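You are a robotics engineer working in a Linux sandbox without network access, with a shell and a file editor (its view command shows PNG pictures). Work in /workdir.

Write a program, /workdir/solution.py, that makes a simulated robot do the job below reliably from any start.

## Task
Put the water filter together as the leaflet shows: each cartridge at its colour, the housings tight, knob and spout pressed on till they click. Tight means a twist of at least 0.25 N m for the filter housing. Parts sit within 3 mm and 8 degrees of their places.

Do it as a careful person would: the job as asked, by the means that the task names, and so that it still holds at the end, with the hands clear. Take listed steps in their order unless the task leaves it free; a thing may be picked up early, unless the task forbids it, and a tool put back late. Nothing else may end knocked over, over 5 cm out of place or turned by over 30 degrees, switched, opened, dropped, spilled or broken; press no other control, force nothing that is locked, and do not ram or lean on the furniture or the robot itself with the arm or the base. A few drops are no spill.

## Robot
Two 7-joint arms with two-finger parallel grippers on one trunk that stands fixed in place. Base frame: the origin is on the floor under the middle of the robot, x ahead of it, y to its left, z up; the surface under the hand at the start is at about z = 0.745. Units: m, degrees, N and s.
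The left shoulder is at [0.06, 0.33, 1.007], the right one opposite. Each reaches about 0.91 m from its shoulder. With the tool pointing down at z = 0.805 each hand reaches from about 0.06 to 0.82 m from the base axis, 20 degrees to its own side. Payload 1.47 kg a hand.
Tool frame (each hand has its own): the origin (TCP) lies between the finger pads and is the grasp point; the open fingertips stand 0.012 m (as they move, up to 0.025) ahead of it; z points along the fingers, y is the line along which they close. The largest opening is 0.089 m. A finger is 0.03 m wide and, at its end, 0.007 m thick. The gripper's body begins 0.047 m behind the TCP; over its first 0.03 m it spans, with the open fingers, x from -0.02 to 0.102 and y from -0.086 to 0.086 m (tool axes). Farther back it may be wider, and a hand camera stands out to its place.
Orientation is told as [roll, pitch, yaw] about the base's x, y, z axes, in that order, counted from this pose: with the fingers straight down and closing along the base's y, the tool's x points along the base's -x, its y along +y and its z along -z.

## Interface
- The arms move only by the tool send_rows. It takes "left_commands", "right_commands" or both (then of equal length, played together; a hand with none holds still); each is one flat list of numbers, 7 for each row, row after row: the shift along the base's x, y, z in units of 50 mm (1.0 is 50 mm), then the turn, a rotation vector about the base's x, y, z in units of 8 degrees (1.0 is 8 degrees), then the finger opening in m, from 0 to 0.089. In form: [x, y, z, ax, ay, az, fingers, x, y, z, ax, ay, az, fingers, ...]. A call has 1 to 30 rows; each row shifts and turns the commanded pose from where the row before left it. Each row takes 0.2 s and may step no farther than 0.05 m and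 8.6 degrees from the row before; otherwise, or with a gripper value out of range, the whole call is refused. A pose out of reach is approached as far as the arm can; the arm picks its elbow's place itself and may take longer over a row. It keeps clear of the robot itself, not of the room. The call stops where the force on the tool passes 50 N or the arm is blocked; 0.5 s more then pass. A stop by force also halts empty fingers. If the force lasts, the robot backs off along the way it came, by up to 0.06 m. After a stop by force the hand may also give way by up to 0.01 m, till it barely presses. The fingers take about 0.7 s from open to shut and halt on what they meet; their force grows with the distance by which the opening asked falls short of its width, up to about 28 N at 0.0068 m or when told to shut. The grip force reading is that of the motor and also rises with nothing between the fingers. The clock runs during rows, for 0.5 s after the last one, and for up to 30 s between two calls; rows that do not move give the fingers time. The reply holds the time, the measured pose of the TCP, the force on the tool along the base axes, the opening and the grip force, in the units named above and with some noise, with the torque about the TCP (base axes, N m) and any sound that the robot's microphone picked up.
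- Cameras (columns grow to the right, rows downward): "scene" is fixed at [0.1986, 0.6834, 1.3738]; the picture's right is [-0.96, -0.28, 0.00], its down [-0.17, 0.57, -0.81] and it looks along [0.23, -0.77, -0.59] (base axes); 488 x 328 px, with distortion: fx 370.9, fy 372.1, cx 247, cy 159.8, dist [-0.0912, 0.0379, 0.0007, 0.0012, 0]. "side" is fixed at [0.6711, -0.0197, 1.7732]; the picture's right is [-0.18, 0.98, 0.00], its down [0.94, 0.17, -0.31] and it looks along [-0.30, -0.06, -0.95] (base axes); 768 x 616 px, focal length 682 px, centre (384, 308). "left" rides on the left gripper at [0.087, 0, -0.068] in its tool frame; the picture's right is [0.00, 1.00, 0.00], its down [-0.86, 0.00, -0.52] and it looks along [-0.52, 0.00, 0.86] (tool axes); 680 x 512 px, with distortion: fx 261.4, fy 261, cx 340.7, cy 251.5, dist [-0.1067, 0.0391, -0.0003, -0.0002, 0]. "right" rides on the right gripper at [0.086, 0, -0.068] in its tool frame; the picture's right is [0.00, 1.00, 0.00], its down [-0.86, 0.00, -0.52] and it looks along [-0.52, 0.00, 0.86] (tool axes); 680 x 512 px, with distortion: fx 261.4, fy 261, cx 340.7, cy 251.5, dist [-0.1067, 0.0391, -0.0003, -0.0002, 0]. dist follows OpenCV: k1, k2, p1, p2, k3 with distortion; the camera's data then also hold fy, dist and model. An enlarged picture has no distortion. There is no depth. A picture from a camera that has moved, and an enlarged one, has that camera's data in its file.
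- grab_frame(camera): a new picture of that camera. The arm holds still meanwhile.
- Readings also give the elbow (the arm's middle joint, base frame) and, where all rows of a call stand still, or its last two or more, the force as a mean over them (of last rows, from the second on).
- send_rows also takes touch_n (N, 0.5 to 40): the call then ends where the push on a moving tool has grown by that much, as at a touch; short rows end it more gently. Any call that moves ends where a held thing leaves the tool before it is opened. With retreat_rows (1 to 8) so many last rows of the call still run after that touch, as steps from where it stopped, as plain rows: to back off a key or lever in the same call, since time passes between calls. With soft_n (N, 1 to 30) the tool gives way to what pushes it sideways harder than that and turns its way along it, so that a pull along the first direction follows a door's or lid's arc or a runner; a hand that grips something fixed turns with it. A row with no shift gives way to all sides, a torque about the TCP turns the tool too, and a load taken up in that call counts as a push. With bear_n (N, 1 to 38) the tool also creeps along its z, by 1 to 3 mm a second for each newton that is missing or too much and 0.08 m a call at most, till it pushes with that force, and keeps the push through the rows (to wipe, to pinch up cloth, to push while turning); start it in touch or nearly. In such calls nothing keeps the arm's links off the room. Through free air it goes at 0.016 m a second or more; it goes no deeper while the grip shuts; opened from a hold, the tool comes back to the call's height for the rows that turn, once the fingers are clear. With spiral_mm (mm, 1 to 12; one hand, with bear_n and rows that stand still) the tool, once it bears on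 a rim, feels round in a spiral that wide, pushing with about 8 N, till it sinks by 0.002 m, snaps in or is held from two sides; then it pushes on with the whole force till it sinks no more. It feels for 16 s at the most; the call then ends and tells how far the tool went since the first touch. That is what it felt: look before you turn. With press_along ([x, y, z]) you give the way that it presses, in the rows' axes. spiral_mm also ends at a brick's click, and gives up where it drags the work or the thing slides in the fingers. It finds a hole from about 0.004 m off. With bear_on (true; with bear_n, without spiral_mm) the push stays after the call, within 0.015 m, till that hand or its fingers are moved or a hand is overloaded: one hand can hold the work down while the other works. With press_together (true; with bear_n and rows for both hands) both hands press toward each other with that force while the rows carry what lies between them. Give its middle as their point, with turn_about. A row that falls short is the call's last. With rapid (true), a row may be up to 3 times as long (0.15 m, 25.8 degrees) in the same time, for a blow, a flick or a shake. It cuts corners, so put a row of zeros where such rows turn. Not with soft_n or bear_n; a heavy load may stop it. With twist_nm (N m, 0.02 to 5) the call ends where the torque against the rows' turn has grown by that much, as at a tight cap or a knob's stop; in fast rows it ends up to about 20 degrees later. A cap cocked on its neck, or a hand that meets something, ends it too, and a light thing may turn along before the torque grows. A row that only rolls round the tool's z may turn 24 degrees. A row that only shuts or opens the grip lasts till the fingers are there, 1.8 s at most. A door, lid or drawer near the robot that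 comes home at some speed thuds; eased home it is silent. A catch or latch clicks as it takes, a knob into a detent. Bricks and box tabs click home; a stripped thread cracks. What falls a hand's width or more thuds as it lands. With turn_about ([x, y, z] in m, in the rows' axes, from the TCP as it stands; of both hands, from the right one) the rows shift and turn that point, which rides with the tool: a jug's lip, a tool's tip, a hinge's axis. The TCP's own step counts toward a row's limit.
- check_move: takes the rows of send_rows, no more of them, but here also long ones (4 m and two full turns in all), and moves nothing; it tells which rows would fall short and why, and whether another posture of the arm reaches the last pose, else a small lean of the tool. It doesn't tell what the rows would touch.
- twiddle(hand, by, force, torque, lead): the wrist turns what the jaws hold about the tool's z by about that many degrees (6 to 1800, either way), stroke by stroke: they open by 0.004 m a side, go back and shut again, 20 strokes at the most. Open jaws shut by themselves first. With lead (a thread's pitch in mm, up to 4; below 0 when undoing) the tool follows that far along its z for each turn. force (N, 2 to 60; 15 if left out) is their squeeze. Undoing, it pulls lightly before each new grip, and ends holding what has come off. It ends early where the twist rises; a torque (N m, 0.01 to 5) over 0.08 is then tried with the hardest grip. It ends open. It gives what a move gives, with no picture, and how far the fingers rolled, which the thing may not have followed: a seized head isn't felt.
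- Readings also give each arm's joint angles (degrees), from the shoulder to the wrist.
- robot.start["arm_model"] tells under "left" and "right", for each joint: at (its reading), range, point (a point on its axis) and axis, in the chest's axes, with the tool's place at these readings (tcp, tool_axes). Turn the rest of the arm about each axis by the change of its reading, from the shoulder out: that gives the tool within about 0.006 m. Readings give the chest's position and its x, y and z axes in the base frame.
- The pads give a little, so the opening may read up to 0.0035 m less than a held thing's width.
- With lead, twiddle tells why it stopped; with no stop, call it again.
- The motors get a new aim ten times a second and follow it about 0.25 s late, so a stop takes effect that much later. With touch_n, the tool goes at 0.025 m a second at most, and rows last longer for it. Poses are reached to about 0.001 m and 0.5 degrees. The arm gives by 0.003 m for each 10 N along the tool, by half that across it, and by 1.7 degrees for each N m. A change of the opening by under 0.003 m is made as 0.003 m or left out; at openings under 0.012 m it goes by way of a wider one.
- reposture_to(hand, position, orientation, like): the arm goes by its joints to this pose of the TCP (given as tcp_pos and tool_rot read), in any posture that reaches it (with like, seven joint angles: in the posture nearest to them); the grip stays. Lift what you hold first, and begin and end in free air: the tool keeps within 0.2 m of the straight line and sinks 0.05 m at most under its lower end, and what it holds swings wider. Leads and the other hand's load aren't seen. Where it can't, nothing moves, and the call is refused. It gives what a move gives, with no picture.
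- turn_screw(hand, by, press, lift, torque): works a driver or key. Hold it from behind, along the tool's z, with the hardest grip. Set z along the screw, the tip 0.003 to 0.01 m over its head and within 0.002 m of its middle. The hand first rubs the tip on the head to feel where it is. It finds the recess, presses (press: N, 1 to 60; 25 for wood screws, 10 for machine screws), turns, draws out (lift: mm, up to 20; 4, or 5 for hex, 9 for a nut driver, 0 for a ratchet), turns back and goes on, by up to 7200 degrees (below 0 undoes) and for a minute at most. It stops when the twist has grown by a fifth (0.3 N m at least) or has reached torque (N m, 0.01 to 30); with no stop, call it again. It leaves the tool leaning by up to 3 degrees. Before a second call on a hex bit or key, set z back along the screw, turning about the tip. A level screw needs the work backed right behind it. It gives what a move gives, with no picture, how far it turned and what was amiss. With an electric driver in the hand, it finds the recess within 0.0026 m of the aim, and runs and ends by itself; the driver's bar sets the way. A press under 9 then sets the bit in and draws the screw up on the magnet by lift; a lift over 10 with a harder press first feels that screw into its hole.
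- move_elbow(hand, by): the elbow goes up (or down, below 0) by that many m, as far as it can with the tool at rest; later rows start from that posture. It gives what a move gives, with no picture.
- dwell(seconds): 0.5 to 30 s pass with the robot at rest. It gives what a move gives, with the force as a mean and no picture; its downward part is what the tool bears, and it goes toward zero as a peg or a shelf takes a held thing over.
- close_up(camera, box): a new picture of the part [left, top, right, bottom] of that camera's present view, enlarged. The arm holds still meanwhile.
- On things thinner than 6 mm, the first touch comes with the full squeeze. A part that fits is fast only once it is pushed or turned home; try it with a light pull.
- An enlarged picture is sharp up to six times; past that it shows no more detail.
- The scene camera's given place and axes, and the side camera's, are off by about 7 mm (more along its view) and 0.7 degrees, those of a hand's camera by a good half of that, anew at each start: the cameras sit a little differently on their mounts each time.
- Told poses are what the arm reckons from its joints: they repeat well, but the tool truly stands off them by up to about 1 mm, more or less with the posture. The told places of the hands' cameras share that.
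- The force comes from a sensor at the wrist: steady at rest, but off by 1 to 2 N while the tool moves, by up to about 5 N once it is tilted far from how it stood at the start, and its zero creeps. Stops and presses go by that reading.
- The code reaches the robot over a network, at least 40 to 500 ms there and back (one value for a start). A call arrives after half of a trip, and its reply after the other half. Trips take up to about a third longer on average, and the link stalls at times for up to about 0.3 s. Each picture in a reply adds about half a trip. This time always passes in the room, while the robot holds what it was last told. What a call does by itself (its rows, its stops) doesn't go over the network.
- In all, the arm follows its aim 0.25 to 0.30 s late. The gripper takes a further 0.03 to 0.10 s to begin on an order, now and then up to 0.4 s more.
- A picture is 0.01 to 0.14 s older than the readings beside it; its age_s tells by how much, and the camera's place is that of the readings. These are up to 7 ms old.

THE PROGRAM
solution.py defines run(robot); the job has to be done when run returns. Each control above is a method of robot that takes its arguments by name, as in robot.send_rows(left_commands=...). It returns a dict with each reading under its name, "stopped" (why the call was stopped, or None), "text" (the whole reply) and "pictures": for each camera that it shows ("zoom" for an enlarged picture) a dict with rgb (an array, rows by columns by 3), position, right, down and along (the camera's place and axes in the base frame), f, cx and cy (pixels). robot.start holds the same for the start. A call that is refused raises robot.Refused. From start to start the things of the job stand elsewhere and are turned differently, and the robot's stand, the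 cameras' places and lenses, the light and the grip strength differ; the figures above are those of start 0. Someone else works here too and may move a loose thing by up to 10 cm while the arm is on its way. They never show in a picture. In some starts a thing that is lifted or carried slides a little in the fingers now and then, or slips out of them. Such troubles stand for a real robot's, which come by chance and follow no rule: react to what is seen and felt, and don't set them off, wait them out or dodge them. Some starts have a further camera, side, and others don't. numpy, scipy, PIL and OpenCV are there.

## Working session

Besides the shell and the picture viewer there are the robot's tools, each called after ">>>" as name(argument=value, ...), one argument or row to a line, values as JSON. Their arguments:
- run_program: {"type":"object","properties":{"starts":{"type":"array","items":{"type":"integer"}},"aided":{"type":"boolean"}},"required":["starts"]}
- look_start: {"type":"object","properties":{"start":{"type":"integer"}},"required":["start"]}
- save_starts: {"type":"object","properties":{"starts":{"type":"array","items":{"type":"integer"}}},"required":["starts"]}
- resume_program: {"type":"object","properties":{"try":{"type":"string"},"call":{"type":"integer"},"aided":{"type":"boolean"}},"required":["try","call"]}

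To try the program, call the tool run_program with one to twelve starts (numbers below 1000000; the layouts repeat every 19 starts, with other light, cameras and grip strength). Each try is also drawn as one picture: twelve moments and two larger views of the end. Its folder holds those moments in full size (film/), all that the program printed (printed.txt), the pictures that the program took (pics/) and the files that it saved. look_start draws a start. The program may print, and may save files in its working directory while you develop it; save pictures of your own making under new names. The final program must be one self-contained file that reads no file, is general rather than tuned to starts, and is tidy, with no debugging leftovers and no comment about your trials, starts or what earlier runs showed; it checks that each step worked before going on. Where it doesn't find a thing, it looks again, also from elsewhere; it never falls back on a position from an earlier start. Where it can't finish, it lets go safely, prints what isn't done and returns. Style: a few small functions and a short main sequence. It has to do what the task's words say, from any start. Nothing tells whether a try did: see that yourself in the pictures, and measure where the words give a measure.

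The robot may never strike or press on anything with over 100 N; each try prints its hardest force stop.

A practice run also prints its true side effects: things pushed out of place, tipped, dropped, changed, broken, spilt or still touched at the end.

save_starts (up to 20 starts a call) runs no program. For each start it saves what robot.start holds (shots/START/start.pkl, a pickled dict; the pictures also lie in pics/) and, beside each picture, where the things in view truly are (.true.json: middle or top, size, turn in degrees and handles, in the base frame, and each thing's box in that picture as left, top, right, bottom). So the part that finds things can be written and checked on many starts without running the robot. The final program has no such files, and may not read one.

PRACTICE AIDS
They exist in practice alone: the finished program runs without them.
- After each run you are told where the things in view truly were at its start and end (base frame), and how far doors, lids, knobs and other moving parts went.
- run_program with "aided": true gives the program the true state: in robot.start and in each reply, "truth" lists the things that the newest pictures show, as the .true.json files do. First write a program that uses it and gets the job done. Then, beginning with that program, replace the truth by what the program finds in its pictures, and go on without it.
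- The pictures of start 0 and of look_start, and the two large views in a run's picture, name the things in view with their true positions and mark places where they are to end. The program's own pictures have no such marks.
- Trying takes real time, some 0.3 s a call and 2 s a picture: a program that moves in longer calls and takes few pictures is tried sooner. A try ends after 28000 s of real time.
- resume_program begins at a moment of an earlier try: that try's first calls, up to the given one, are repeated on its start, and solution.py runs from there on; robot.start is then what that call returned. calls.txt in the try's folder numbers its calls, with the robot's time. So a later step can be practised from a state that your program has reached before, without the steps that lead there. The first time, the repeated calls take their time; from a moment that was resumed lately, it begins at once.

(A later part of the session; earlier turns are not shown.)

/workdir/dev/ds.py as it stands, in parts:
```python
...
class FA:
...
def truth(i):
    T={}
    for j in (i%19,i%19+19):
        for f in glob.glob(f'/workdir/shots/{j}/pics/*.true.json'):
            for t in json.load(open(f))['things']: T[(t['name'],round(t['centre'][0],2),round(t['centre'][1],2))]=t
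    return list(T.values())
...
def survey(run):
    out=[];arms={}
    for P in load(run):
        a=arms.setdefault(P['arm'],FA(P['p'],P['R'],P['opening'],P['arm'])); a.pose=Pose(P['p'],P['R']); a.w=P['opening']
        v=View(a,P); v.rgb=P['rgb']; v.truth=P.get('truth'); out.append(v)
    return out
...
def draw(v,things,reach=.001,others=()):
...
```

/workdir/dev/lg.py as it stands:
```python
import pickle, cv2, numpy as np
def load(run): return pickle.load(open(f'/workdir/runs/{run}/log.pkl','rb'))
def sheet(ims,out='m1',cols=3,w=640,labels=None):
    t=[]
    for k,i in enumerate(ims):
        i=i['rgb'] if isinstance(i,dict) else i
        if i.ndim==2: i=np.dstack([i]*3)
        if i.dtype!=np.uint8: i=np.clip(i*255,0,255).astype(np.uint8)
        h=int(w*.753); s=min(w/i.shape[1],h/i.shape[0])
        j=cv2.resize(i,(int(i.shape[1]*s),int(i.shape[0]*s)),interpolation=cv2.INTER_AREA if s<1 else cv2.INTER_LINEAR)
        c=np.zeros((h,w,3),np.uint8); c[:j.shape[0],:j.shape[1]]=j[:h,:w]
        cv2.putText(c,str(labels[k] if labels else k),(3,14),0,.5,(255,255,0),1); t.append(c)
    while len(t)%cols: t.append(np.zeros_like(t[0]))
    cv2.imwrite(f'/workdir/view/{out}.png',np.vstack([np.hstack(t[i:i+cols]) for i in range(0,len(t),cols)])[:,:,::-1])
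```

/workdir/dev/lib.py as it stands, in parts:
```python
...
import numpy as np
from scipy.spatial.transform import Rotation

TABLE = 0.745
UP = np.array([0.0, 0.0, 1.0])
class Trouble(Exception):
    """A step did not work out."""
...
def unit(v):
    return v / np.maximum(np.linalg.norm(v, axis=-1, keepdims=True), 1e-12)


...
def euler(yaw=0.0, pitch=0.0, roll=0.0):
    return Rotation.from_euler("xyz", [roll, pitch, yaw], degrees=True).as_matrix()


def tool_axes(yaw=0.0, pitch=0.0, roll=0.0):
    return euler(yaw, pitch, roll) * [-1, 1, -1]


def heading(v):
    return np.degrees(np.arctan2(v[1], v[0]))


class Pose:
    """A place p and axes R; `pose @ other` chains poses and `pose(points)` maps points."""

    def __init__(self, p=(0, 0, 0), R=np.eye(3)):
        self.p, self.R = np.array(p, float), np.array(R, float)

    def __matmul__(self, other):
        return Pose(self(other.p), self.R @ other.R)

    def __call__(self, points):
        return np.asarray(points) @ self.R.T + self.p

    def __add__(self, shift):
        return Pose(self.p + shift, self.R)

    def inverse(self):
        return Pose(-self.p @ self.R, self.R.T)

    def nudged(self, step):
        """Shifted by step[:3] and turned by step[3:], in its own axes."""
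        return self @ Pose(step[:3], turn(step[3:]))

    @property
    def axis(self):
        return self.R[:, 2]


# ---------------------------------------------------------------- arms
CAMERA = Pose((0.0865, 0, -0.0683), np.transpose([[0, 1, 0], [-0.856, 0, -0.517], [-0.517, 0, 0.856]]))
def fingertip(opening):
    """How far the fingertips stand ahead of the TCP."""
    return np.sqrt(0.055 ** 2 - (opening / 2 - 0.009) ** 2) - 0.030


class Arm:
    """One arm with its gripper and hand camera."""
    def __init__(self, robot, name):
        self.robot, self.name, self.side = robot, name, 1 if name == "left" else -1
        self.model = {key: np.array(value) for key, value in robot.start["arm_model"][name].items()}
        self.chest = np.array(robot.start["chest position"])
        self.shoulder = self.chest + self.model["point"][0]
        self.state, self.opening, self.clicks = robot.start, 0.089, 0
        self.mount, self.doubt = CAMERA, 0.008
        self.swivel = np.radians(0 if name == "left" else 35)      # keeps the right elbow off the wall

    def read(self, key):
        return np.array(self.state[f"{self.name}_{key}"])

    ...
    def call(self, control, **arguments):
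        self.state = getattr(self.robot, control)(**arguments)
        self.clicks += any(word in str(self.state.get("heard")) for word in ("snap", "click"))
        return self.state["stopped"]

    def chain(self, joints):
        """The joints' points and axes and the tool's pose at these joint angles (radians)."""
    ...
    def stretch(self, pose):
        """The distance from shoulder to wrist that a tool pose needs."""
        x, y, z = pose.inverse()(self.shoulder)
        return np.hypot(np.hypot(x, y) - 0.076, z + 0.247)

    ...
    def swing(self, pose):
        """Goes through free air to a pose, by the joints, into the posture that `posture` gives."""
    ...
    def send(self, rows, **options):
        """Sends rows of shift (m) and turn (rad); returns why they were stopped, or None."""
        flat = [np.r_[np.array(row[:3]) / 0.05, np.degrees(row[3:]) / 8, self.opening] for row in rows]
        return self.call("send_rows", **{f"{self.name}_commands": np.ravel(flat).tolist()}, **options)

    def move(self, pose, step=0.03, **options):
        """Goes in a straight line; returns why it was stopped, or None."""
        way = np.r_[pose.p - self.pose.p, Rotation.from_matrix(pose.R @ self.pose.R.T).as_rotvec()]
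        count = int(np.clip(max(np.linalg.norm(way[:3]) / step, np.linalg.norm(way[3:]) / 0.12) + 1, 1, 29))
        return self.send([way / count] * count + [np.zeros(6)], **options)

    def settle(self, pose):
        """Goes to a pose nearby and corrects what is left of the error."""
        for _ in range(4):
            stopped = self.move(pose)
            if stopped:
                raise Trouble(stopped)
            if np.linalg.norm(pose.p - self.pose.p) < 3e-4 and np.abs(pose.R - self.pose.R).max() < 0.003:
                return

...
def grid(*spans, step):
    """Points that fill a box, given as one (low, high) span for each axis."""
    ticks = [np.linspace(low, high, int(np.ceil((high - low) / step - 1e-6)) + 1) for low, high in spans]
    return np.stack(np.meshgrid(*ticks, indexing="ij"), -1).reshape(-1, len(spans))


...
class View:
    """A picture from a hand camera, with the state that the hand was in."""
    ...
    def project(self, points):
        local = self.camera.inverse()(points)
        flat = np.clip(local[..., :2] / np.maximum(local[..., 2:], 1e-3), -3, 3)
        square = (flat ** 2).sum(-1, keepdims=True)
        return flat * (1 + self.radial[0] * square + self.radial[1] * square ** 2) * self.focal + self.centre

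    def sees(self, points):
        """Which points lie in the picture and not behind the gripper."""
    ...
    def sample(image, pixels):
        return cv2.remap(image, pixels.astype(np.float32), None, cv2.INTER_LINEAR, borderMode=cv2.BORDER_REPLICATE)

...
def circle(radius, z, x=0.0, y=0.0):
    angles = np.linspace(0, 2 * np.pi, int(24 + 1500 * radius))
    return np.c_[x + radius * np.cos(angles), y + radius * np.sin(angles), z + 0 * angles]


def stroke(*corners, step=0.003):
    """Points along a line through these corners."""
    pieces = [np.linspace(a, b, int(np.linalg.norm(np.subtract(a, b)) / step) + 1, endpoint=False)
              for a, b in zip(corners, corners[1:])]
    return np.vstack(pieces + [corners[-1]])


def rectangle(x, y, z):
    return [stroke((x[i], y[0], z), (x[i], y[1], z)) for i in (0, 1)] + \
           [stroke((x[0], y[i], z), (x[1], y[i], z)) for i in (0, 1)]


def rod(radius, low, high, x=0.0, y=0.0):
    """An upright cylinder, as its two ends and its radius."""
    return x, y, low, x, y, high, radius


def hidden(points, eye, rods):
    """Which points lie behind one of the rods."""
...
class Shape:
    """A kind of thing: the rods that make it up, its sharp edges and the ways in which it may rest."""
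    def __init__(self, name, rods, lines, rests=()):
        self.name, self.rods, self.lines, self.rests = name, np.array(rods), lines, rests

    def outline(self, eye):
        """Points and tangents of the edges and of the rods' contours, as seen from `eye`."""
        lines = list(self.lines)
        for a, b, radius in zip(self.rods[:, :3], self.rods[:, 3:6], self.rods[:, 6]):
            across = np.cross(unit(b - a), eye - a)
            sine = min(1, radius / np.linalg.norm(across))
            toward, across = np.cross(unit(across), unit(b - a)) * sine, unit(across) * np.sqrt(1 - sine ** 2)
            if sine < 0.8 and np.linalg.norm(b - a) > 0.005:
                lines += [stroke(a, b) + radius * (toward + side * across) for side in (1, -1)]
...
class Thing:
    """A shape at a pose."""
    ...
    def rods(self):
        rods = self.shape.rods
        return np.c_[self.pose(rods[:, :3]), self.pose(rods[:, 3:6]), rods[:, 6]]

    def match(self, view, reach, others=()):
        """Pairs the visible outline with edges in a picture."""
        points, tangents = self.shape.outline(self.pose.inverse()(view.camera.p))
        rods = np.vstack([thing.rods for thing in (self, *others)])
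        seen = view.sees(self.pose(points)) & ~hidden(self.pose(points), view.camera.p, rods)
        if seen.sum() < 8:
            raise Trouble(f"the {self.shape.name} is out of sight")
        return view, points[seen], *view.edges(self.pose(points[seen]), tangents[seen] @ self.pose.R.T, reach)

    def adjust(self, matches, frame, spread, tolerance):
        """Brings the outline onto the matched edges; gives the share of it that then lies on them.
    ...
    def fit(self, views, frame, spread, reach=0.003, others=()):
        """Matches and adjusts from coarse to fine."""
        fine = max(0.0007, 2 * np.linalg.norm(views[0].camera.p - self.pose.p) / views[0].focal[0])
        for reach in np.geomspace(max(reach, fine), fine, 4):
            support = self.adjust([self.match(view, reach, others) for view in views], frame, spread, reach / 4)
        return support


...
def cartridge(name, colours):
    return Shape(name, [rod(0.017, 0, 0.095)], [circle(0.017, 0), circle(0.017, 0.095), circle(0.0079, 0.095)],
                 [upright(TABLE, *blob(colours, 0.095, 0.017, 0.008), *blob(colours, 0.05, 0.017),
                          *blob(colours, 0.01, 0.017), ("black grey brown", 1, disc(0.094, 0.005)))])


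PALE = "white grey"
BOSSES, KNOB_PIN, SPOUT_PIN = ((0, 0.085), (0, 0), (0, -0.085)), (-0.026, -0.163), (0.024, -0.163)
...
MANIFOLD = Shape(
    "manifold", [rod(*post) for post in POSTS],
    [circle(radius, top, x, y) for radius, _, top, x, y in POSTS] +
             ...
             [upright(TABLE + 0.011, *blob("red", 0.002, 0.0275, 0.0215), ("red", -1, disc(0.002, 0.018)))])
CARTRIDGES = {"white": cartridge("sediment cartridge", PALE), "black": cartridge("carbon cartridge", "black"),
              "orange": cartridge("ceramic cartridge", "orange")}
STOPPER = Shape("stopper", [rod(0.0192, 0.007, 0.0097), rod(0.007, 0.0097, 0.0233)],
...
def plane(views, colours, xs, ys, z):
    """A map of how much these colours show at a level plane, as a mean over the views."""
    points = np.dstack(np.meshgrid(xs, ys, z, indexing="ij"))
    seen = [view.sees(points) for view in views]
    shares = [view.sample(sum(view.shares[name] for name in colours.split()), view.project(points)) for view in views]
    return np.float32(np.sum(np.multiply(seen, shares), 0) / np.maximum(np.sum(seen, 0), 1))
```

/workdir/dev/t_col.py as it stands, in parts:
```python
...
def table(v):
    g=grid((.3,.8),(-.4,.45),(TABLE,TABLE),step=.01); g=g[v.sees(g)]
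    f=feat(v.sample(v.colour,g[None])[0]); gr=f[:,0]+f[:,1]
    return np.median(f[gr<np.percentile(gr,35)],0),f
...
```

View /workdir/view/m1.png

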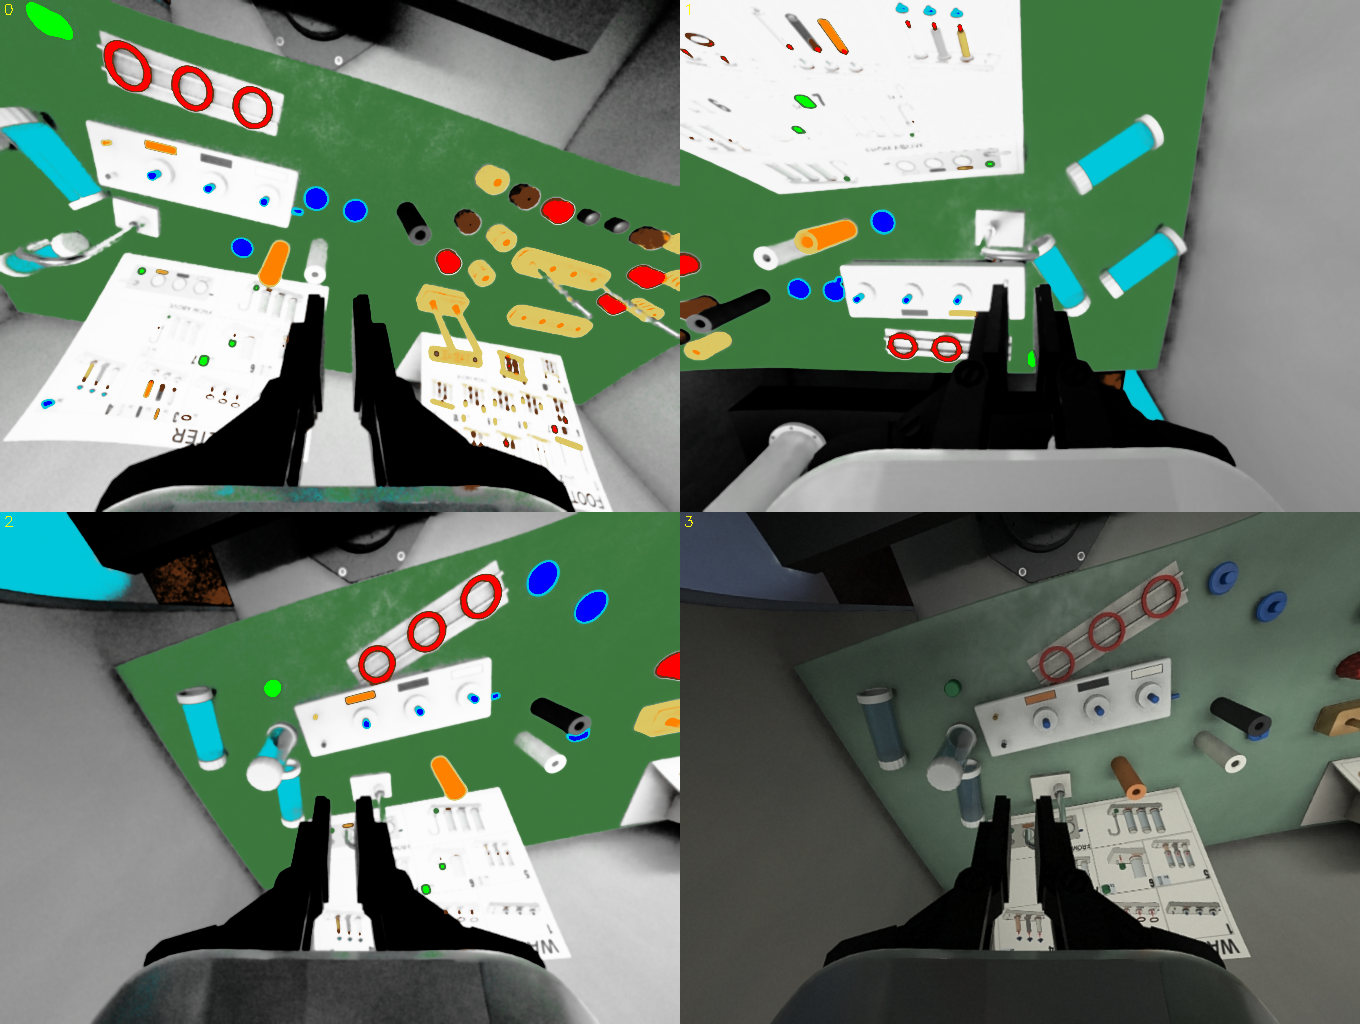

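```bash
cd /workdir && cat > src/e_parts.py <<'E'
# ---------------------------------------------------------------- the parts
# A mark is (colours, inside, outside): these colours show at the level points `inside`, and less at `outside`.
# A rest is (the shape's pose, the yaws to try, its marks about that pose's foot).

def disc(z, outer, inner=0.0):
    points = grid((-outer, outer), (-outer, outer), (z, z), step=0.001)
    return points[np.abs(np.hypot(points[:, 0], points[:, 1]) - (outer + inner) / 2) <= (outer - inner) / 2]


def blob(colours, z, radius, hole=0.0):
    return colours, disc(z, radius, hole), disc(z, radius + 0.006, radius)


def patch(colours, z, x, y, rim=0.006):
    points = grid((x[0] - rim, x[1] + rim), (y[0] - rim, y[1] + rim), (z, z), step=rim / 4)
    inside = np.all((points[:, :2] >= (x[0], y[0])) & (points[:, :2] <= (x[1], y[1])), 1)
    return colours, points[inside], points[~inside]


def upright(z, *marks, yaws=(0,)):
    return Pose((0, 0, z)), yaws, marks


def lying(length, radius, *marks):
    return Pose((-length / 2, 0, TABLE + radius), euler(pitch=90)), range(0, 360, 6), marks


def cartridge(name, side, top):
    return Shape(name, [rod(0.017, 0, 0.095)], [circle(0.017, 0), circle(0.017, 0.095), circle(0.0079, 0.095)],
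                 [upright(TABLE, blob(top, 0.095, 0.017), blob(side, 0.05, 0.017), blob(side, 0.01, 0.017))])


PALE = "white grey"
BOSSES, KNOB_PIN, SPOUT_PIN = ((0, 0.085), (0, 0), (0, -0.085)), (-0.026, -0.163), (0.024, -0.163)
POSTS = [(0.0195, 0, 0.0117, *boss) for boss in BOSSES] + [(0.006, 0.0117, 0.0282, *boss) for boss in BOSSES] + \
        [(0.004, 0, 0.0102, *KNOB_PIN), (0.005, 0, 0.014, *SPOUT_PIN)]
MANIFOLD = Shape(
    "manifold", [rod(*post) for post in POSTS],
    [circle(radius, top, x, y) for radius, _, top, x, y in POSTS] +
    [line for _, y in BOSSES for line in rectangle((-0.044, -0.030), (y - 0.025, y + 0.025), 0)],
    [upright(TABLE + 0.030, patch(PALE, 0, (-0.05, 0.05), (-0.195, 0.125)),
             ("blue glass", *(np.vstack([points + (*boss, 0) for boss in BOSSES]) for points in blob("", 0.024, 0.007)[1:])),
             yaws=range(-90, 90, 2))])
RING = Shape("ring", [rod(0.0275, 0, 0.004)], [circle(0.0275, 0), circle(0.0275, 0.004), circle(0.0215, 0.004)],
             [upright(TABLE + 0.011, blob("red", 0.002, 0.0275, 0.0215),
                      ("red", disc(0.002, 0.0275, 0.0215), disc(0.002, 0.018)))])
CARTRIDGES = {"white": cartridge("sediment cartridge", PALE, PALE),
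              "black": cartridge("carbon cartridge", "black", "black grey"),
              "orange": cartridge("ceramic cartridge", "orange", "orange tan")}
STOPPER = Shape("stopper", [rod(0.0192, 0.007, 0.0097), rod(0.007, 0.0097, 0.0233)],
                [circle(0.0192, 0.007), circle(0.0192, 0.0097), circle(0.017, 0.0123), circle(0.007, 0.0233)],
                [upright(TABLE, blob("blue", 0.01, 0.019))])
HOUSING = Shape("housing", [rod(0.027, 0, 0.012), rod(0.024, 0.012, 0.122), rod(0.0245, 0.122, 0.139)],
                [circle(0.027, 0), circle(0.027, 0.012), circle(0.0245, 0.122), circle(0.0245, 0.139)],
                [upright(TABLE, blob(PALE, 0.138, 0.0245), blob("glass", 0.07, 0.024), blob("glass " + PALE, 0.008, 0.027)),
                 lying(0.14, 0.026, patch("glass", 0, (-0.056, 0.05), (-0.023, 0.023)),
                       patch(PALE, 0.012, (0.052, 0.07), (-0.022, 0.022)),
                       patch(PALE, 0.012, (-0.07, -0.058), (-0.024, 0.024)))])
KNOB = Shape("knob", [rod(0.013, 0, 0.018)], [circle(0.013, 0), circle(0.013, 0.018), circle(0.011, 0.02)],
             [upright(TABLE, blob("green", 0.012, 0.013))])
PIPE = [(0, 0, 0.025)] + [(0.03 - 0.03 * np.cos(a), 0, 0.124 + 0.03 * np.sin(a)) for a in np.linspace(0, np.pi, 9)] + \
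       [(0.06, 0, 0.117)]
SPOUT = Shape("spout", [rod(0.0106, 0, 0.025)] + [(*a, *b, 0.006) for a, b in zip(PIPE, PIPE[1:])],
              [circle(0.0106, 0.025), circle(0.006, 0.117, 0.06)],
              [upright(TABLE + 0.010, patch(PALE, 0, (-0.026, 0.054), (-0.03, 0.03)), yaws=range(0, 360, 4))])


def plane(views, colours, xs, ys, z):
    """A map of how much these colours show at a level plane, as a mean over the views."""
    points = np.dstack(np.meshgrid(xs, ys, z, indexing="ij"))
    seen = [view.sees(points) for view in views]
    shares = [view.sample(sum(view.shares[name] for name in colours.split()), view.project(points)) for view in views]
    return np.float32(np.sum(np.multiply(seen, shares), 0) / np.maximum(np.sum(seen, 0), 1))


def scan(views, shape, low, high, step, count=1):
    """The best matches of a shape's marks between two corners, as (score, thing), best first."""
    found = []
    for rest, yaws, marks in shape.rests:
        rim = int(max(np.hypot(*points[:, :2].T).max() for _, _, points in marks) / step) + 2
        xs, ys = (np.arange(low[i] - rim * step, high[i] + rim * step, step) for i in (0, 1))
        scores, bins = 1, (np.arange(-rim, rim + 2) - 0.5) * step
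        for colours, *sides in marks:
            picture = plane(views, colours, xs, ys, rest.p[2] + sides[0][0, 2])
            kernels = [np.subtract(*(np.histogram2d(*(side @ euler(yaw).T)[:, :2].T, bins)[0] / len(side) for side in sides))
                       for yaw in yaws]
            scores *= np.clip([cv2.filter2D(picture, -1, kernel)[rim:-rim, rim:-rim] for kernel in kernels], 0.01, 1)
        best = scores.max(0) ** (1 / len(marks))
        for _ in range(count):
            i, j = np.unravel_index(best.argmax(), best.shape)
            pose = Pose((xs[i + rim], ys[j + rim], 0), euler(yaws[scores[:, i, j].argmax()])) @ rest
            found.append((best[i, j], Thing(shape, pose)))
            cv2.circle(best, (j, i), int(0.025 / step), -1, -1)
    return sorted(found, key=lambda pair: -pair[0])


E
cat src/*.py > dev/lib.py
cd dev && cat > t_det.py <<'E'
from ds import *
import sys,time
SH={'seal ring':(RING,3),'sediment cartridge':(CARTRIDGES['white'],1),'carbon cartridge':(CARTRIDGES['black'],1),'ceramic cartridge':(CARTRIDGES['orange'],1),'cartridge stopper':(STOPPER,3),'filter housing':(HOUSING,3),'tap knob':(KNOB,1),'swan spout':(SPOUT,1)}
def mid(t): return t.pose([.028 if t.shape is SPOUT else 0,0,t.shape.rods[:,5].max()/2])
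def cal(V):
    m=scan(V,MANIFOLD,(.3,-.3),(.75,.3),.003)[0][1]
    for n in('left','right'):
        W=[v for v in V if v.arm.name==n]; M=[]
        for v in W:
            t=scan([v],MANIFOLD,m.pose.p-.02,m.pose.p+.02,.002)[0][1]; s=t.fit([v],Pose(t.pose.p),[.005,.005,.005,0,0,.03],.005); M.append(t.match(v,.003))
        sp=[.005,.005,0,0,0,.03]+[.004]*3+[.007]*3
        t.adjust(M,Pose(t.pose.p),sp,.006); t.adjust(M,Pose(t.pose.p),sp,.002); s=t.fit(W,Pose(t.pose.p),sp); W[0].arm.doubt=.004
        print(' cal',t.pose.p.round(4),round(heading(t.pose.R[:,0]),2),round(s,2),W[0].arm.mount.p.round(4),end='')
    print(); return t
if __name__=='__main__':
  for run in sys.argv[1:]:
    V=survey(run); T=truth(int(run.split('start')[1])); o=run+':'; m=cal(V)
    for n,(sh,c) in SH.items():
        t0=time.time(); F=scan(V,sh,(.3,-.48),(.86,.5),.003,c+2); o+=f'\n  {n[:8]}'
        for s,t in F[:c+2]:
            try: e=t.fit([v for v in V if v.sees(mid(t))],Pose(mid(t)),[.003,.003,0,0,0,.05],.005)
            except Exception: e=0
            d=min([np.linalg.norm(mid(t)-x['centre']) for x in T if x['name']==n]+[1])
            o+=f' {s:.2f}/{e:.2f}'+(f'[{d*1000:.0f}]' if d<.02 else f'({t.pose.p[0]:.2f},{t.pose.p[1]:.2f})')+(f'y{heading(t.pose.R[:,0]):.0f}' if sh in(SPOUT,MANIFOLD) else '')
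    print(o)
E
python3 t_det.py 011_start2 011_start10 011_start16 011_start5
```

```text
 cal [0.5768 0.0846 0.7681] -0.32 0.77 [ 0.09    0.0014 -0.0665] cal [0.574  0.0862 0.7745] 0.13 0.8 [ 0.0881  0.0027 -0.0685]
011_start2:
  seal rin 0.76/0.76[2] 0.70/0.64[2] 0.68/0.52[1] 0.18/0.39(0.43,0.14) 0.18/0.35(0.45,0.05)
  sediment 0.33/0.65[2] 0.20/0.44(0.68,-0.14) 0.18/0.37(0.67,-0.26)
  carbon c 0.35/0.68[2] 0.15/0.25(0.36,-0.29) 0.14/0.30(0.35,0.01)
  ceramic  0.42/0.70[3] 0.06/0.20(0.62,0.30) 0.06/0.43(0.70,0.50)
  cartridg 0.73/0.64[2] 0.73/0.83[3] 0.70/0.76[1] 0.04/0.27(0.59,0.22) 0.02/0.19[19]
  filter h 0.50/0.71[1] 0.50/0.68[1] 0.46/0.79[2] 0.32/0.30(0.74,-0.31) 0.22/0.21(0.66,-0.26)
  tap knob 0.64/0.67[2] 0.06/0.55(0.84,-0.12) 0.02/0.41(0.86,-0.14)
  swan spo 0.66/0.39(0.75,0.03)y128 0.66/0.76[3]y-52 0.46/0.25[8]y41
 cal [ 0.473  -0.016   0.7805] -0.55 0.82 [ 0.0913  0.0031 -0.0703] cal [ 0.4753 -0.0141  0.7704] 0.04 0.72 [ 0.087   0.0013 -0.0699]
011_start10:
  seal rin 0.67/0.94[2] 0.56/0.77[3] 0.51/0.69[3] 0.18/0.41(0.34,-0.02) 0.18/0.44(0.35,-0.11)
  sediment 0.34/0.67[1] 0.29/0.49(0.34,-0.15) 0.25/0.48(0.66,-0.29)
  carbon c 0.46/0.78[1] 0.10/0.20(0.44,0.28) 0.09/0.26(0.43,0.34)
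  ceramic  0.44/0.75[1] 0.11/0.25(0.61,0.47) 0.10/0.34(0.53,0.49)
  cartridg 0.79/0.65[1] 0.77/0.60[1] 0.62/0.67[2] 0.03/0.18(0.48,-0.14) 0.03/0.24(0.50,0.11)
  filter h 0.44/0.74[1] 0.34/0.61[5] 0.32/0.62[1] 0.23/0.37(0.72,-0.36) 0.19/0.31(0.56,-0.22)
  tap knob 0.55/0.54[2] 0.15/0.21(0.78,0.13) 0.15/0.15(0.31,-0.25)
  swan spo 0.52/0.69[5]y-94 0.52/0.41(0.58,-0.17)y76 0.46/0.48(0.35,-0.01)y101
 cal [ 0.5731 -0.0665  0.7719] -0.67 0.82 [ 0.0887  0.0025 -0.0687] cal [ 0.5744 -0.0642  0.7806] 0.06 0.72 [ 0.0882 -0.0026 -0.0668]
011_start16:
  seal rin 0.65/0.64[1] 0.64/0.75[3] 0.57/0.71[4] 0.16/0.41(0.45,-0.08) 0.16/0.40(0.47,-0.08)
  sediment 0.34/0.55[1] 0.30/0.46(0.62,-0.31) 0.28/0.29(0.67,-0.35)
  carbon c 0.40/0.58[2] 0.13/0.27(0.36,0.38) 0.12/0.22(0.36,0.35)
  ceramic  0.42/0.64[1] 0.13/0.39(0.71,0.42) 0.08/0.57(0.71,0.37)
  cartridg 0.70/0.70[2] 0.66/0.58[3] 0.65/0.68[3] 0.04/0.26(0.60,0.06) 0.03/0.21(0.59,0.07)
  filter h 0.48/0.71[2] 0.38/0.57[6] 0.31/0.48[2] 0.29/0.39[14] 0.27/0.37(0.62,-0.30)
  tap knob 0.55/0.73[5] 0.05/0.57(0.85,-0.24) 0.01/0.44(0.84,-0.01)
  swan spo 0.57/0.62[6]y-71 0.57/0.50(0.73,-0.17)y108 0.46/0.26(0.71,-0.15)y22
 cal [ 0.4742 -0.0654  0.7747] -0.35 0.82 [ 0.0875  0.0027 -0.0645] cal [ 0.4727 -0.0644  0.7823] -0.28 0.76 [ 0.0957  0.0016 -0.0842]
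011_start5:
  seal rin 0.73/0.83[3] 0.69/0.77[2] 0.52/0.74[3] 0.19/0.44(0.37,-0.08) 0.17/0.43(0.40,-0.07)
  sediment 0.32/0.41(0.65,-0.34) 0.32/0.55[1] 0.24/0.33(0.73,0.46)
  carbon c 0.43/0.65[1] 0.08/0.33(0.67,-0.34) 0.07/0.43(0.47,-0.31)
  ceramic  0.44/0.75[1] 0.09/0.41(0.74,0.49) 0.09/0.17(0.61,0.43)
  cartridg 0.55/0.52[3] 0.42/0.64[4] 0.27/0.41[8] 0.10/0.26(0.38,0.23) 0.08/0.21(0.31,0.15)
  filter h 0.35/0.75[3] 0.35/0.39[5] 0.28/0.62[3] 0.27/0.38[13] 0.22/0.39[17]
  tap knob 0.54/0.81[2] 0.19/0.33(0.84,-0.06) 0.12/0.45(0.84,-0.26)
  swan spo 0.60/0.48(0.63,-0.18)y85 0.59/0.79[4]y-97 0.47/0.37(0.61,-0.16)y-6
```

```bash
cd /workdir && python3 - <<'E'
s=open('src/b_arm.py').read()
s=s.replace('''        self.state = getattr(self.robot, control)(**arguments)
''','''        try:
            self.state = getattr(self.robot, control)(**arguments)
        except self.robot.Refused as refusal:
            raise Trouble(str(refusal)) from None
''')
a=s.index('    def move(self'); b=s.index('    def settle')
s=s[:a]+'''    def move(self, *poses, step=0.03, **options):
        """Goes from pose to pose in straight lines; returns why it was stopped, or None."""
        rows = []
        for start, end in zip((self.pose, *poses), poses):
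            way = np.r_[end.p - start.p, Rotation.from_matrix(end.R @ start.R.T).as_rotvec()]
            count = int(max(np.linalg.norm(way[:3]) / step, np.linalg.norm(way[3:]) / 0.12)) + 1
            rows += [way / count] * count
        for first in range(0, len(rows), 29):
            if self.send(rows[first:first + 29] + [np.zeros(6)], **options):
                break
        return self.state["stopped"]

    def go(self, *poses, **options):
        """A move that should meet nothing."""
        if self.move(*poses, **options):
            raise Trouble(self.state["stopped"])

    def settle(self, pose):
        """Goes to a pose nearby and corrects what is left of the error."""
        for _ in range(4):
            self.go(pose)
            if np.linalg.norm(pose.p - self.pose.p) < 3e-4 and np.abs(pose.R - self.pose.R).max() < 0.003:
                return

    def grip(self, opening):
        self.opening = float(np.clip(opening, 0, 0.089))
        self.send([np.zeros(6)])
        return float(self.read("opening"))

    def look(self, close=True):
        """A picture from the hand camera: its middle enlarged, or all of it."""
        if not close:
            return View(self, self.robot.grab_frame(camera=self.name)["pictures"][self.name])
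        height, width = self.robot.start["pictures"][self.name]["rgb"].shape[:2]
        box = [width // 4, height // 4, 3 * width // 4, 3 * height // 4]
        return View(self, self.robot.close_up(camera=self.name, box=box)["pictures"]["zoom"])


'''
s=s.replace("        self.mount, self.doubt = CAMERA, 0.008\n","        self.mount, self.doubt = CAMERA, 0.008      # the camera's pose on the tool and how far it may be off\n        self.held, self.hold = None, None           # the thing in the fingers and its pose on the tool\n")
open('src/b_arm.py','w').write(s)

s=open('src/d_shape.py').read()
s=s.replace('''    def match(self, view''','''    @property
    def middle(self):
        return self.pose((0, 0, self.shape.length / 2))

    def match(self, view''')
s=s.replace('''        self.name, self.rods, self.lines, self.rests = name, np.array(rods), lines, rests
''','''        self.name, self.rods, self.lines, self.rests = name, np.array(rods), lines, rests
        self.length = self.rods[:, 5].max()

    @cached_property
    def cloud(self):
        """Points that fill the rods."""
        ends, radius = self.rods[:, :6].reshape(-1, 3), self.rods[:, 6].max()
        points = grid(*np.c_[ends.min(0) - radius, ends.max(0) + radius], step=0.003)
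        return points[hidden(points, points + 1e-6, self.rods + [0, 0, -0.001, 0, 0, 0.001, 0.001])]
''')
open('src/d_shape.py','w').write(s)

s=open('src/e_parts.py').read()
s=s.replace('''

def plane(views''','''BOARD = [(0, -0.21, 0), (0.19, -0.21, 0.265), (0.19, 0.21, 0.265), (0, 0.21, 0)]
LEAFLET = Shape("leaflet", [rod(0.001, 0, 0.001)], [stroke(BOARD[i - 1], BOARD[i], step=0.01) for i in (0, 1, 3)],
                [upright(TABLE, patch(PALE, 0, (0, 0.024), (-0.21, 0.21), rim=0.016), yaws=range(-30, 30, 2))])


def plane(views''')
open('src/e_parts.py','w').write(s)
s=open('src/a_base.py').read()
s=s.replace("from scipy.spatial.transform","from scipy.spatial import cKDTree\nfrom scipy.spatial.transform")
open('src/a_base.py','w').write(s)
E
cat > src/f_bench.py <<'E'
# ---------------------------------------------------------------- the bench

KIT = {RING: 3, STOPPER: 3, HOUSING: 3, KNOB: 1, SPOUT: 1, **{shape: 1 for shape in list(CARTRIDGES.values())[::-1]}}
ON_TABLE = (0.003, 0.003, 0, 0, 0, 0.05)      # how a thing on the table may differ from a first guess


def verified(views, candidates, others=(), reach=0.005):
    """Fits the candidates to the edges in the views; gives the likely ones, best first."""
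    ranked = []
    for score, thing in candidates:
        try:
            facing = [view for view in views if view.sees(thing.middle)] or views
            support = thing.fit(facing, Pose(thing.middle), ON_TABLE, reach, others)
        except Trouble:
            continue
        if score > 0.15 and support > 0.35:
            ranked.append((score * support ** 2, thing))
    return [thing for _, thing in sorted(ranked, key=lambda pair: -pair[0])]


def overlap(thing, other):
    """Whether two things would take up the same room."""
    return np.mean(cKDTree(other.pose(other.shape.cloud)).query(thing.pose(thing.shape.cloud))[0] < 0.003) > 0.08


def gripper_cloud(opening):
    """Points that fill the gripper, its camera and the wrist, in the tool frame."""
    tip, half = fingertip(opening), opening / 2
    finger = np.vstack([grid((-0.015, 0.015), (half, half + 0.007), (tip - 0.009, tip), step=0.006),
                        grid((-0.015, 0.015), (half, half + 0.013), (tip - 0.039, tip - 0.009), step=0.008),
                        stroke((0, half + 0.020, tip - 0.040), (0, half + 0.046, -0.062), step=0.006),
                        grid((-0.007, 0.007), (half + 0.030, half + 0.046), (-0.080, -0.060), step=0.008)])
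    body = grid((-0.037, 0.037), (-0.051, 0.051), (-0.156, -0.046), step=0.015)
    body[:, 0] *= np.interp(body[:, 2], (-0.156, -0.046), (1, 0.68))
    return np.vstack([finger, finger * [1, -1, 1], body,
                      grid((-0.056, -0.03), (-0.018, 0.018), (-0.12, -0.08), step=0.014),
                      grid((0.073, 0.108), (-0.013, 0.013), (-0.097, -0.064), step=0.013),
                      stroke((0.09, 0, -0.097), (0.04, 0, -0.15), step=0.01),
                      *(circle(0.05, z)[::4] for z in np.arange(-0.29, -0.15, 0.02))])


class Bench:
    """The table with all that is on it, and the two arms that work there."""

    def __init__(self, robot):
        self.arms = Arm(robot, "left"), Arm(robot, "right")
        self.manifold, self.loose, self.fitted = None, [], []
        self.wall, self.clutter = -0.35, np.zeros((0, 3))

    def survey(self):
        """Pictures of the whole table, from two sides with each hand."""
        views = []
        for arm in self.arms:
            self.rise(arm)
            arm.grip(0.012)
        for x, y, z, yaw, pitch in ((0.60, 0.20, 1.09, 180, 15), (0.40, 0.17, 1.11, 20, 0)):
            for arm in self.arms:
                arm.swing(Pose((x, arm.side * y, z), tool_axes(arm.side * yaw, pitch)))
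                arm.go(arm.pose)
            views += [arm.look(close=False) for arm in self.arms]
        return views

    def take_stock(self, views):
        """Finds the table's edges, the parts that are not fitted yet and whatever else is in the way."""
        xs, ys = np.arange(0.2, 1.0, 0.004), np.arange(-0.7, 0.7, 0.004)
        cloth = plane(views, "table", xs, ys, TABLE) > 0.4
        xs, ys = xs[np.argmax(cloth.mean(1) > 0.2):], ys[np.argmax(cloth.mean(0) > 0.2):]
        self.wall, self.corner, self.loose = ys[0] - 0.03, (xs[0], ys[0]), []
        for shape, count in KIT.items():
            count -= sum(thing.shape is shape for thing in self.fitted)
            for thing in verified(views, scan(views, shape, self.corner, (0.88, 0.55), 0.003, count + 3) if count else []):
                if count and not any(overlap(thing, other) for other in self.loose + self.fitted):
                    self.loose.append(thing)
                    count -= 1
        known = cKDTree(np.vstack([thing.pose(thing.shape.cloud) for thing in (self.manifold, *self.loose, *self.fitted)]))
        points = []
        for z in TABLE + np.arange(0.008, 0.2, 0.008):
            free = plane(views, "table" if z < TABLE + 0.01 else "table glass " + PALE, xs[3:], ys[3:], z)
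            points += [(xs[i + 3], ys[j + 3], z) for i, j in np.argwhere(free < 0.15)]
        points = [np.array(points)[known.query(points)[0] > 0.012],
                  self.manifold.pose(grid((-0.05, 0.05), (-0.195, 0.125), (-0.028, 0), step=0.005))]
        for score, leaflet in scan(views, LEAFLET, (0.5, ys[0]), (0.95, 0.75), 0.004, 12):
            if score > 0.3 and all(np.linalg.norm(leaflet.pose.p - board[len(board) // 2]) > 0.35 for board in points[2:]):
                leaflet.fit(views, leaflet.pose, (0.005, 0.01, 0, 0, 0, 0.03), reach=0.012)
                points.append(leaflet.pose(np.vstack([stroke(np.add(BOARD[0], y), np.add(BOARD[1], y), step=0.006)
                                                      for y in stroke((0, 0, 0), (0, 0.42, 0), step=0.006)])))
        self.clutter = np.vstack(points)

    def obstacles(self, *apart):
        """Points that fill everything on the table but these things."""
        things = [thing for thing in self.loose + self.fitted if thing not in apart]
        return np.vstack([self.clutter] + [thing.pose(thing.shape.cloud) for thing in things])

    def way_up(self, arm, pose):
        """The poses that lead from this one to where the arm can swing freely with what it holds."""
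        hang = 0 if arm.held is None else np.ptp((pose @ arm.hold)(arm.held.shape.cloud)[:, 2])
        way = [pose]
        while way[-1].p[2] < max(1.05, 0.96 + hang):
            pose = way[-1] + 0.025 * UP
            while arm.stretch(pose) > 0.635:
                pose += 0.004 * unit((arm.shoulder - pose.p) * [1, 1, 0])
            way.append(pose)
        return way + [way[-1] + (0, max(0, self.wall + 0.17 - way[-1].p[1]), 0)]

    def rise(self, arm):
        way = self.way_up(arm, arm.pose)
        if np.linalg.norm(way[-1].p - way[0].p) > 0.01:
            arm.go(*way[1:])

    def travel(self, arm, pose):
        """Goes to a pose by way of the free air above the table."""
        self.rise(arm)
        way = self.way_up(arm, pose)
        arm.swing(way[-1])
        arm.go(*way[-2::-1])

    def make_room(self, worker):
        """Parks the other arm out of the way."""
        for arm in self.arms:
            park = Pose((0.28, 0.42 if arm.side > 0 else self.wall + 0.18, 1.12), tool_axes(arm.side * 70))
            if arm is not worker and np.linalg.norm(arm.pose.p - park.p) > 0.02:
                self.travel(arm, park)

    def calibrate(self, arm):
        """Finds how the camera truly sits on the hand, from views of the manifold all round."""
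        self.make_room(arm)
        middle, views, matches = self.manifold.pose((0, -0.03, 0)), [], []
        for yaw, height in ((45, 0.19), (135, 0.24), (225, 0.19), (315, 0.24)):
            R = tool_axes(heading(middle - arm.shoulder) + arm.side * yaw)
            arm.swing(self.way_up(arm, Pose(middle + 0.03 * R[:, 0] + height * UP, R))[-1])
            arm.go(arm.pose + (middle[2] + height - arm.pose.p[2]) * UP)
            views.append(arm.look())
            _, seen = scan(views[-1:], MANIFOLD, self.manifold.pose.p - 0.02, self.manifold.pose.p + 0.02, 0.002)[0]
            seen.fit(views[-1:], seen.pose, (0.005, 0.005, 0.005, 0.005, 0.005, 0.03), 0.005, self.loose)
            matches.append(seen.match(views[-1], 0.001, self.loose))
            self.rise(arm)
        spread = (0.005, 0.005, 0, 0, 0, 0.03, 0.005, 0.005, 0.005, 0.008, 0.008, 0.008)
        for tolerance in (0.01, 0.003, 0.001):
            self.manifold.adjust(matches, self.manifold.pose, spread, tolerance)
        if self.manifold.fit(views, self.manifold.pose, spread, 0.001, self.loose) < 0.4:
            raise Trouble(f"the {arm.name} camera does not show the manifold clearly")
        arm.doubt = 0.003


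E
cat > dev/hooks.py <<'E'
# ---- development hooks
import pickle, time
LOG=[]
_look=Arm.look; _vinit=View.__init__
def vinit(self,arm,picture):
    _vinit(self,arm,picture); self.index=len(LOG)
    LOG.append(dict({k:v for k,v in picture.items() if k!='rgb'},jpg=cv2.imencode('.png',picture['rgb'])[1],arm=arm.name,p=arm.pose.p,R=arm.pose.R,opening=self.opening,mount=(arm.mount.p,arm.mount.R),t=arm.state['time_s'],fits=[]))
View.__init__=vinit
def dump(**more): pickle.dump(LOG,open('log.pkl','wb')); pickle.dump(more,open('more.pkl','wb'))
E
cat > dev/t_cal.py <<'E'
def run(robot):
    b=Bench(robot); t0=time.time()
    try:
        V=b.survey(); b.manifold=scan(V,MANIFOLD,(.3,-.3),(.75,.3),.003)[0][1]; b.wall=-.42
        for a in b.arms:
            b.calibrate(a); print(a.name[0],b.manifold.pose.p.round(4),round(heading(b.manifold.pose.R[:,0]),2),(a.mount.p*1000).round(1),a.state['time_s'],round(time.time()-t0))
    finally: dump(mounts={a.name:(a.mount.p,a.mount.R) for a in b.arms},manifold=(b.manifold.pose.p,b.manifold.pose.R))
E
cat src/*.py > dev/lib.py; cat dev/lib.py dev/hooks.py dev/t_cal.py > solution.py; python3 -c "
import solution as s
for k in s.KIT: print(k.name,len(k.cloud),k.cloud.min(0).round(3),k.cloud.max(0).round(3))
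print(len(s.gripper_cloud(.03)))"
```

```text
ring 300 [-0.028 -0.028  0.002] [0.028 0.028 0.002]
stopper 268 [-0.019 -0.019  0.008] [0.019 0.019 0.022]
housing 10600 [-0.027 -0.027 -0.   ] [0.027 0.027 0.139]
knob 408 [-0.013 -0.013  0.002] [0.013 0.013 0.016]
spout 1651 [-0.011 -0.011  0.001] [0.065 0.011 0.159]
ceramic cartridge 3872 [-0.017 -0.017  0.001] [0.017 0.017 0.094]
carbon cartridge 3872 [-0.017 -0.017  0.001] [0.017 0.017 0.094]
sediment cartridge 3872 [-0.017 -0.017  0.001] [0.017 0.017 0.094]
1062
```

>>> run_program(
  starts=[0,11],
)

```text
start 0: the program ran to its end; ended at 94 s after 52 calls; force stops 0; side effects: none; picture: runs/012_start0/film.png
truly, at the start (base frame, m): seal ring middle [0.332, -0.007, 0.758], turned -2.0 degrees; sediment cartridge middle [0.528, 0.166, 0.792], turned 140.0 degrees; cartridge stopper middle [0.542, -0.041, 0.757], turned 111.0 degrees; seal ring middle [0.33, -0.094, 0.758], turned -2.0 degrees; carbon cartridge middle [0.619, 0.256, 0.792], turned 172.0 degrees; cartridge stopper middle [0.647, 0.167, 0.757], turned 6.0 degrees; seal ring middle [0.327, -0.181, 0.758], turned -2.0 degrees; ceramic cartridge middle [0.348, 0.191, 0.792], turned 145.0 degrees; cartridge stopper middle [0.417, 0.276, 0.757], turned 171.0 degrees; filter housing middle [0.542, -0.284, 0.815], turned 3.0 degrees; filter housing middle [0.441, -0.25, 0.815], turned 0.0 degrees; filter housing middle [0.395, -0.377, 0.771], turned 115.0 degrees; swan spout middle [0.52, -0.178, 0.835], turned -94.0 degrees; tap knob middle [0.307, -0.28, 0.755], turned -72.0 degrees; seal rest middle [0.33, -0.094, 0.75], turned -92.0 degrees; spout stand middle [0.521, -0.163, 0.759], turned -94.0 degrees
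truly, at the end (base frame, m): seal ring middle [0.332, -0.007, 0.758], turned -2.0 degrees; sediment cartridge middle [0.528, 0.166, 0.792], turned 140.0 degrees; cartridge stopper middle [0.542, -0.041, 0.757], turned 111.0 degrees; seal ring middle [0.33, -0.094, 0.758], turned -2.0 degrees; carbon cartridge middle [0.619, 0.256, 0.792], turned 172.0 degrees; cartridge stopper middle [0.647, 0.167, 0.757], turned 6.0 degrees; seal ring middle [0.327, -0.181, 0.758], turned -2.0 degrees; ceramic cartridge middle [0.348, 0.191, 0.792], turned 145.0 degrees; cartridge stopper middle [0.417, 0.276, 0.757], turned 171.0 degrees; filter housing middle [0.542, -0.284, 0.815], turned 3.0 degrees; filter housing middle [0.441, -0.25, 0.815], turned 0.0 degrees; filter housing middle [0.395, -0.377, 0.771], turned 115.0 degrees; swan spout middle [0.52, -0.178, 0.835], turned -94.0 degrees; tap knob middle [0.307, -0.28, 0.755], turned -72.0 degrees; seal rest middle [0.33, -0.094, 0.75], turned -92.0 degrees; spout stand middle [0.521, -0.163, 0.759], turned -94.0 degrees
l [ 0.425  -0.0153  0.775 ] -0.12 [ 91.7   0.3 -71.8] 59.8 39
r [ 0.4252 -0.0159  0.775 ] -0.52 [ 85.2  -3.2 -60.2] 93.7 62

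start 11: the program ran to its end; ended at 88 s after 51 calls; force stops 0; side effects: none; picture: runs/012_start11/film.png
truly, at the start (base frame, m): seal ring middle [0.474, 0.055, 0.758], turned 3.0 degrees; sediment cartridge middle [0.659, 0.269, 0.792], turned 165.0 degrees; cartridge stopper middle [0.72, 0.042, 0.757], turned -178.0 degrees; seal ring middle [0.479, -0.031, 0.758], turned 3.0 degrees; carbon cartridge middle [0.602, 0.304, 0.792], turned 103.0 degrees; cartridge stopper middle [0.558, 0.212, 0.757], turned 75.0 degrees; seal ring middle [0.485, -0.118, 0.758], turned 3.0 degrees; ceramic cartridge middle [0.687, 0.133, 0.792], turned -121.0 degrees; cartridge stopper middle [0.703, -0.069, 0.757], turned 83.0 degrees; filter housing middle [0.721, -0.389, 0.771], turned -7.0 degrees; filter housing middle [0.592, -0.387, 0.815], turned -24.0 degrees; filter housing middle [0.595, -0.281, 0.771], turned 87.0 degrees; swan spout middle [0.726, -0.191, 0.835], turned -123.0 degrees; tap knob middle [0.488, -0.223, 0.755], turned -72.0 degrees; seal rest middle [0.479, -0.031, 0.75], turned -87.0 degrees; ribbed roller middle [0.455, 0.41, 0.765], turned -90.0 degrees
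truly, at the end (base frame, m): seal ring middle [0.474, 0.055, 0.758], turned 3.0 degrees; sediment cartridge middle [0.659, 0.269, 0.792], turned 165.0 degrees; cartridge stopper middle [0.72, 0.042, 0.757], turned -178.0 degrees; seal ring middle [0.479, -0.031, 0.758], turned 3.0 degrees; carbon cartridge middle [0.602, 0.304, 0.792], turned 103.0 degrees; cartridge stopper middle [0.558, 0.212, 0.757], turned 75.0 degrees; seal ring middle [0.485, -0.118, 0.758], turned 3.0 degrees; ceramic cartridge middle [0.687, 0.133, 0.792], turned -121.0 degrees; cartridge stopper middle [0.703, -0.069, 0.757], turned 83.0 degrees; filter housing middle [0.721, -0.389, 0.771], turned -7.0 degrees; filter housing middle [0.592, -0.387, 0.815], turned -24.0 degrees; filter housing middle [0.595, -0.281, 0.771], turned 87.0 degrees; swan spout middle [0.726, -0.191, 0.835], turned -123.0 degrees; tap knob middle [0.488, -0.223, 0.755], turned -72.0 degrees; seal rest middle [0.479, -0.031, 0.75], turned -87.0 degrees; spout stand middle [0.734, -0.178, 0.759], turned -123.0 degrees
l [ 0.5756 -0.0148  0.775 ] -0.47 [ 86.3  -2.5 -67.4] 54.2 36
r [ 0.5753 -0.0153  0.775 ] -0.59 [ 82.8   1.6 -69.5] 88.0 59
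```

```bash
cd /workdir && python3 - <<'E'
s=open('src/f_bench.py').read()
s=s.replace('''        middle, views, matches = self.manifold.pose((0, -0.03, 0)), [], []
        for yaw, height in ((45, 0.19), (135, 0.24), (225, 0.19), (315, 0.24)):
''','''        views, matches = [], []
        for yaw, aside, height in ((45, 0, 0.19), (135, 0.11, 0.25), (225, 0, 0.19), (315, 0.11, 0.21)):
            middle = self.manifold.pose((0, arm.side * aside - 0.01, 0))
''')
open('src/f_bench.py','w').write(s)
E
cat src/*.py > dev/lib.py; cd dev; cat >> ds.py <<'E'
def views(run,final=True):
    out=[];arms={}
    try: more=pickle.load(open(f'/workdir/runs/{run}/more.pkl','rb'))
    except Exception: more={}
    for P in load(run):
        P['rgb']=cv2.imdecode(P['jpg'],1)
        a=arms.setdefault(P['arm'],FA(P['p'],P['R'],P['opening'],P['arm'])); a.pose=Pose(P['p'],P['R']); a.w=P['opening']; a.mount=Pose(*P['mount']); a.doubt=.003
        v=View(a,P); v.rgb=P['rgb']; v.log=P; out.append(v)
    for n,m in more.get('mounts',{}).items(): arms[n].mount=Pose(*m)
    return out,more
def bench(i):
    s=pickle.load(open(f'/workdir/shots/{i%38}/start.pkl','rb'))
    class Rb: start=s
    return Bench(Rb)
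def topmap(b,extra=()):
    im=np.zeros((560,900,3),np.uint8); f=lambda p:(int((.7-p[1])/.0015),int((1.05-p[0])/.0015))
    for P,c in [(b.clutter,(1,1,1))]+[(t.pose(t.shape.cloud),(.3,1,.3)) for t in b.loose+b.fitted]+[(e,(1,.3,.3)) for e in extra]:
        for p in P[np.argsort(P[:,2])]: cv2.circle(im,f(p),2,tuple(float(x*min(255,60+(p[2]-TABLE)*1100)) for x in c),-1)
    cv2.line(im,f((0,b.wall)),f((1.1,b.wall)),(255,0,0)); return im
E
cat > t_stock.py <<'E'
from ds import *
import sys,time
from t_det import SH,mid
out=[]
for run in sys.argv[1:]:
    V,more=views(run); i=int(run.split('start')[1]); b=bench(i); b.manifold=Thing(MANIFOLD,Pose(*more['manifold'])); t0=time.time(); b.take_stock(V[:4]); T=truth(i)
    print(run,round(time.time()-t0,1),b.wall,len(b.clutter),[(t.shape.name[:4],round(1000*min(np.linalg.norm(mid(t)-x['centre']) for x in T),1)) for t in b.loose])
    out+=[topmap(b),draw(V[5],[b.manifold],others=b.loose)]
sheet(out,cols=2,w=750)
E
python3 t_stock.py 012_start0 012_start11 | sed 's/np.float64//g'
```

```text
Traceback (most recent call last):
  File "/workdir/dev/t_stock.py", line 6, in <module>
    V,more=views(run); i=int(run.split('start')[1]); b=bench(i); b.manifold=Thing(MANIFOLD,Pose(*more['manifold'])); t0=time.time(); b.take_stock(V[:4]); T=truth(i)
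                                                                                                                                     ~~~~~~~~~~~~^^^^^^^
  File "/workdir/dev/lib.py", line 585, in take_stock
    leaflet.fit(views, leaflet.pose, (0.005, 0.01, 0, 0, 0, 0.03), reach=0.012)
    ~~~~~~~~~~~^^^^^^^^^^^^^^^^^^^^^^^^^^^^^^^^^^^^^^^^^^^^^^^^^^^^^^^^^^^^^^^^
  File "/workdir/dev/lib.py", line 399, in fit
    support = self.adjust([self.match(view, reach, others) for view in views], frame, spread, reach / 4)
                           ~~~~~~~~~~^^^^^^^^^^^^^^^^^^^^^
  File "/workdir/dev/lib.py", line 370, in match
    raise Trouble(f"the {self.shape.name} is out of sight")
lib.Trouble: the leaflet is out of sight
```

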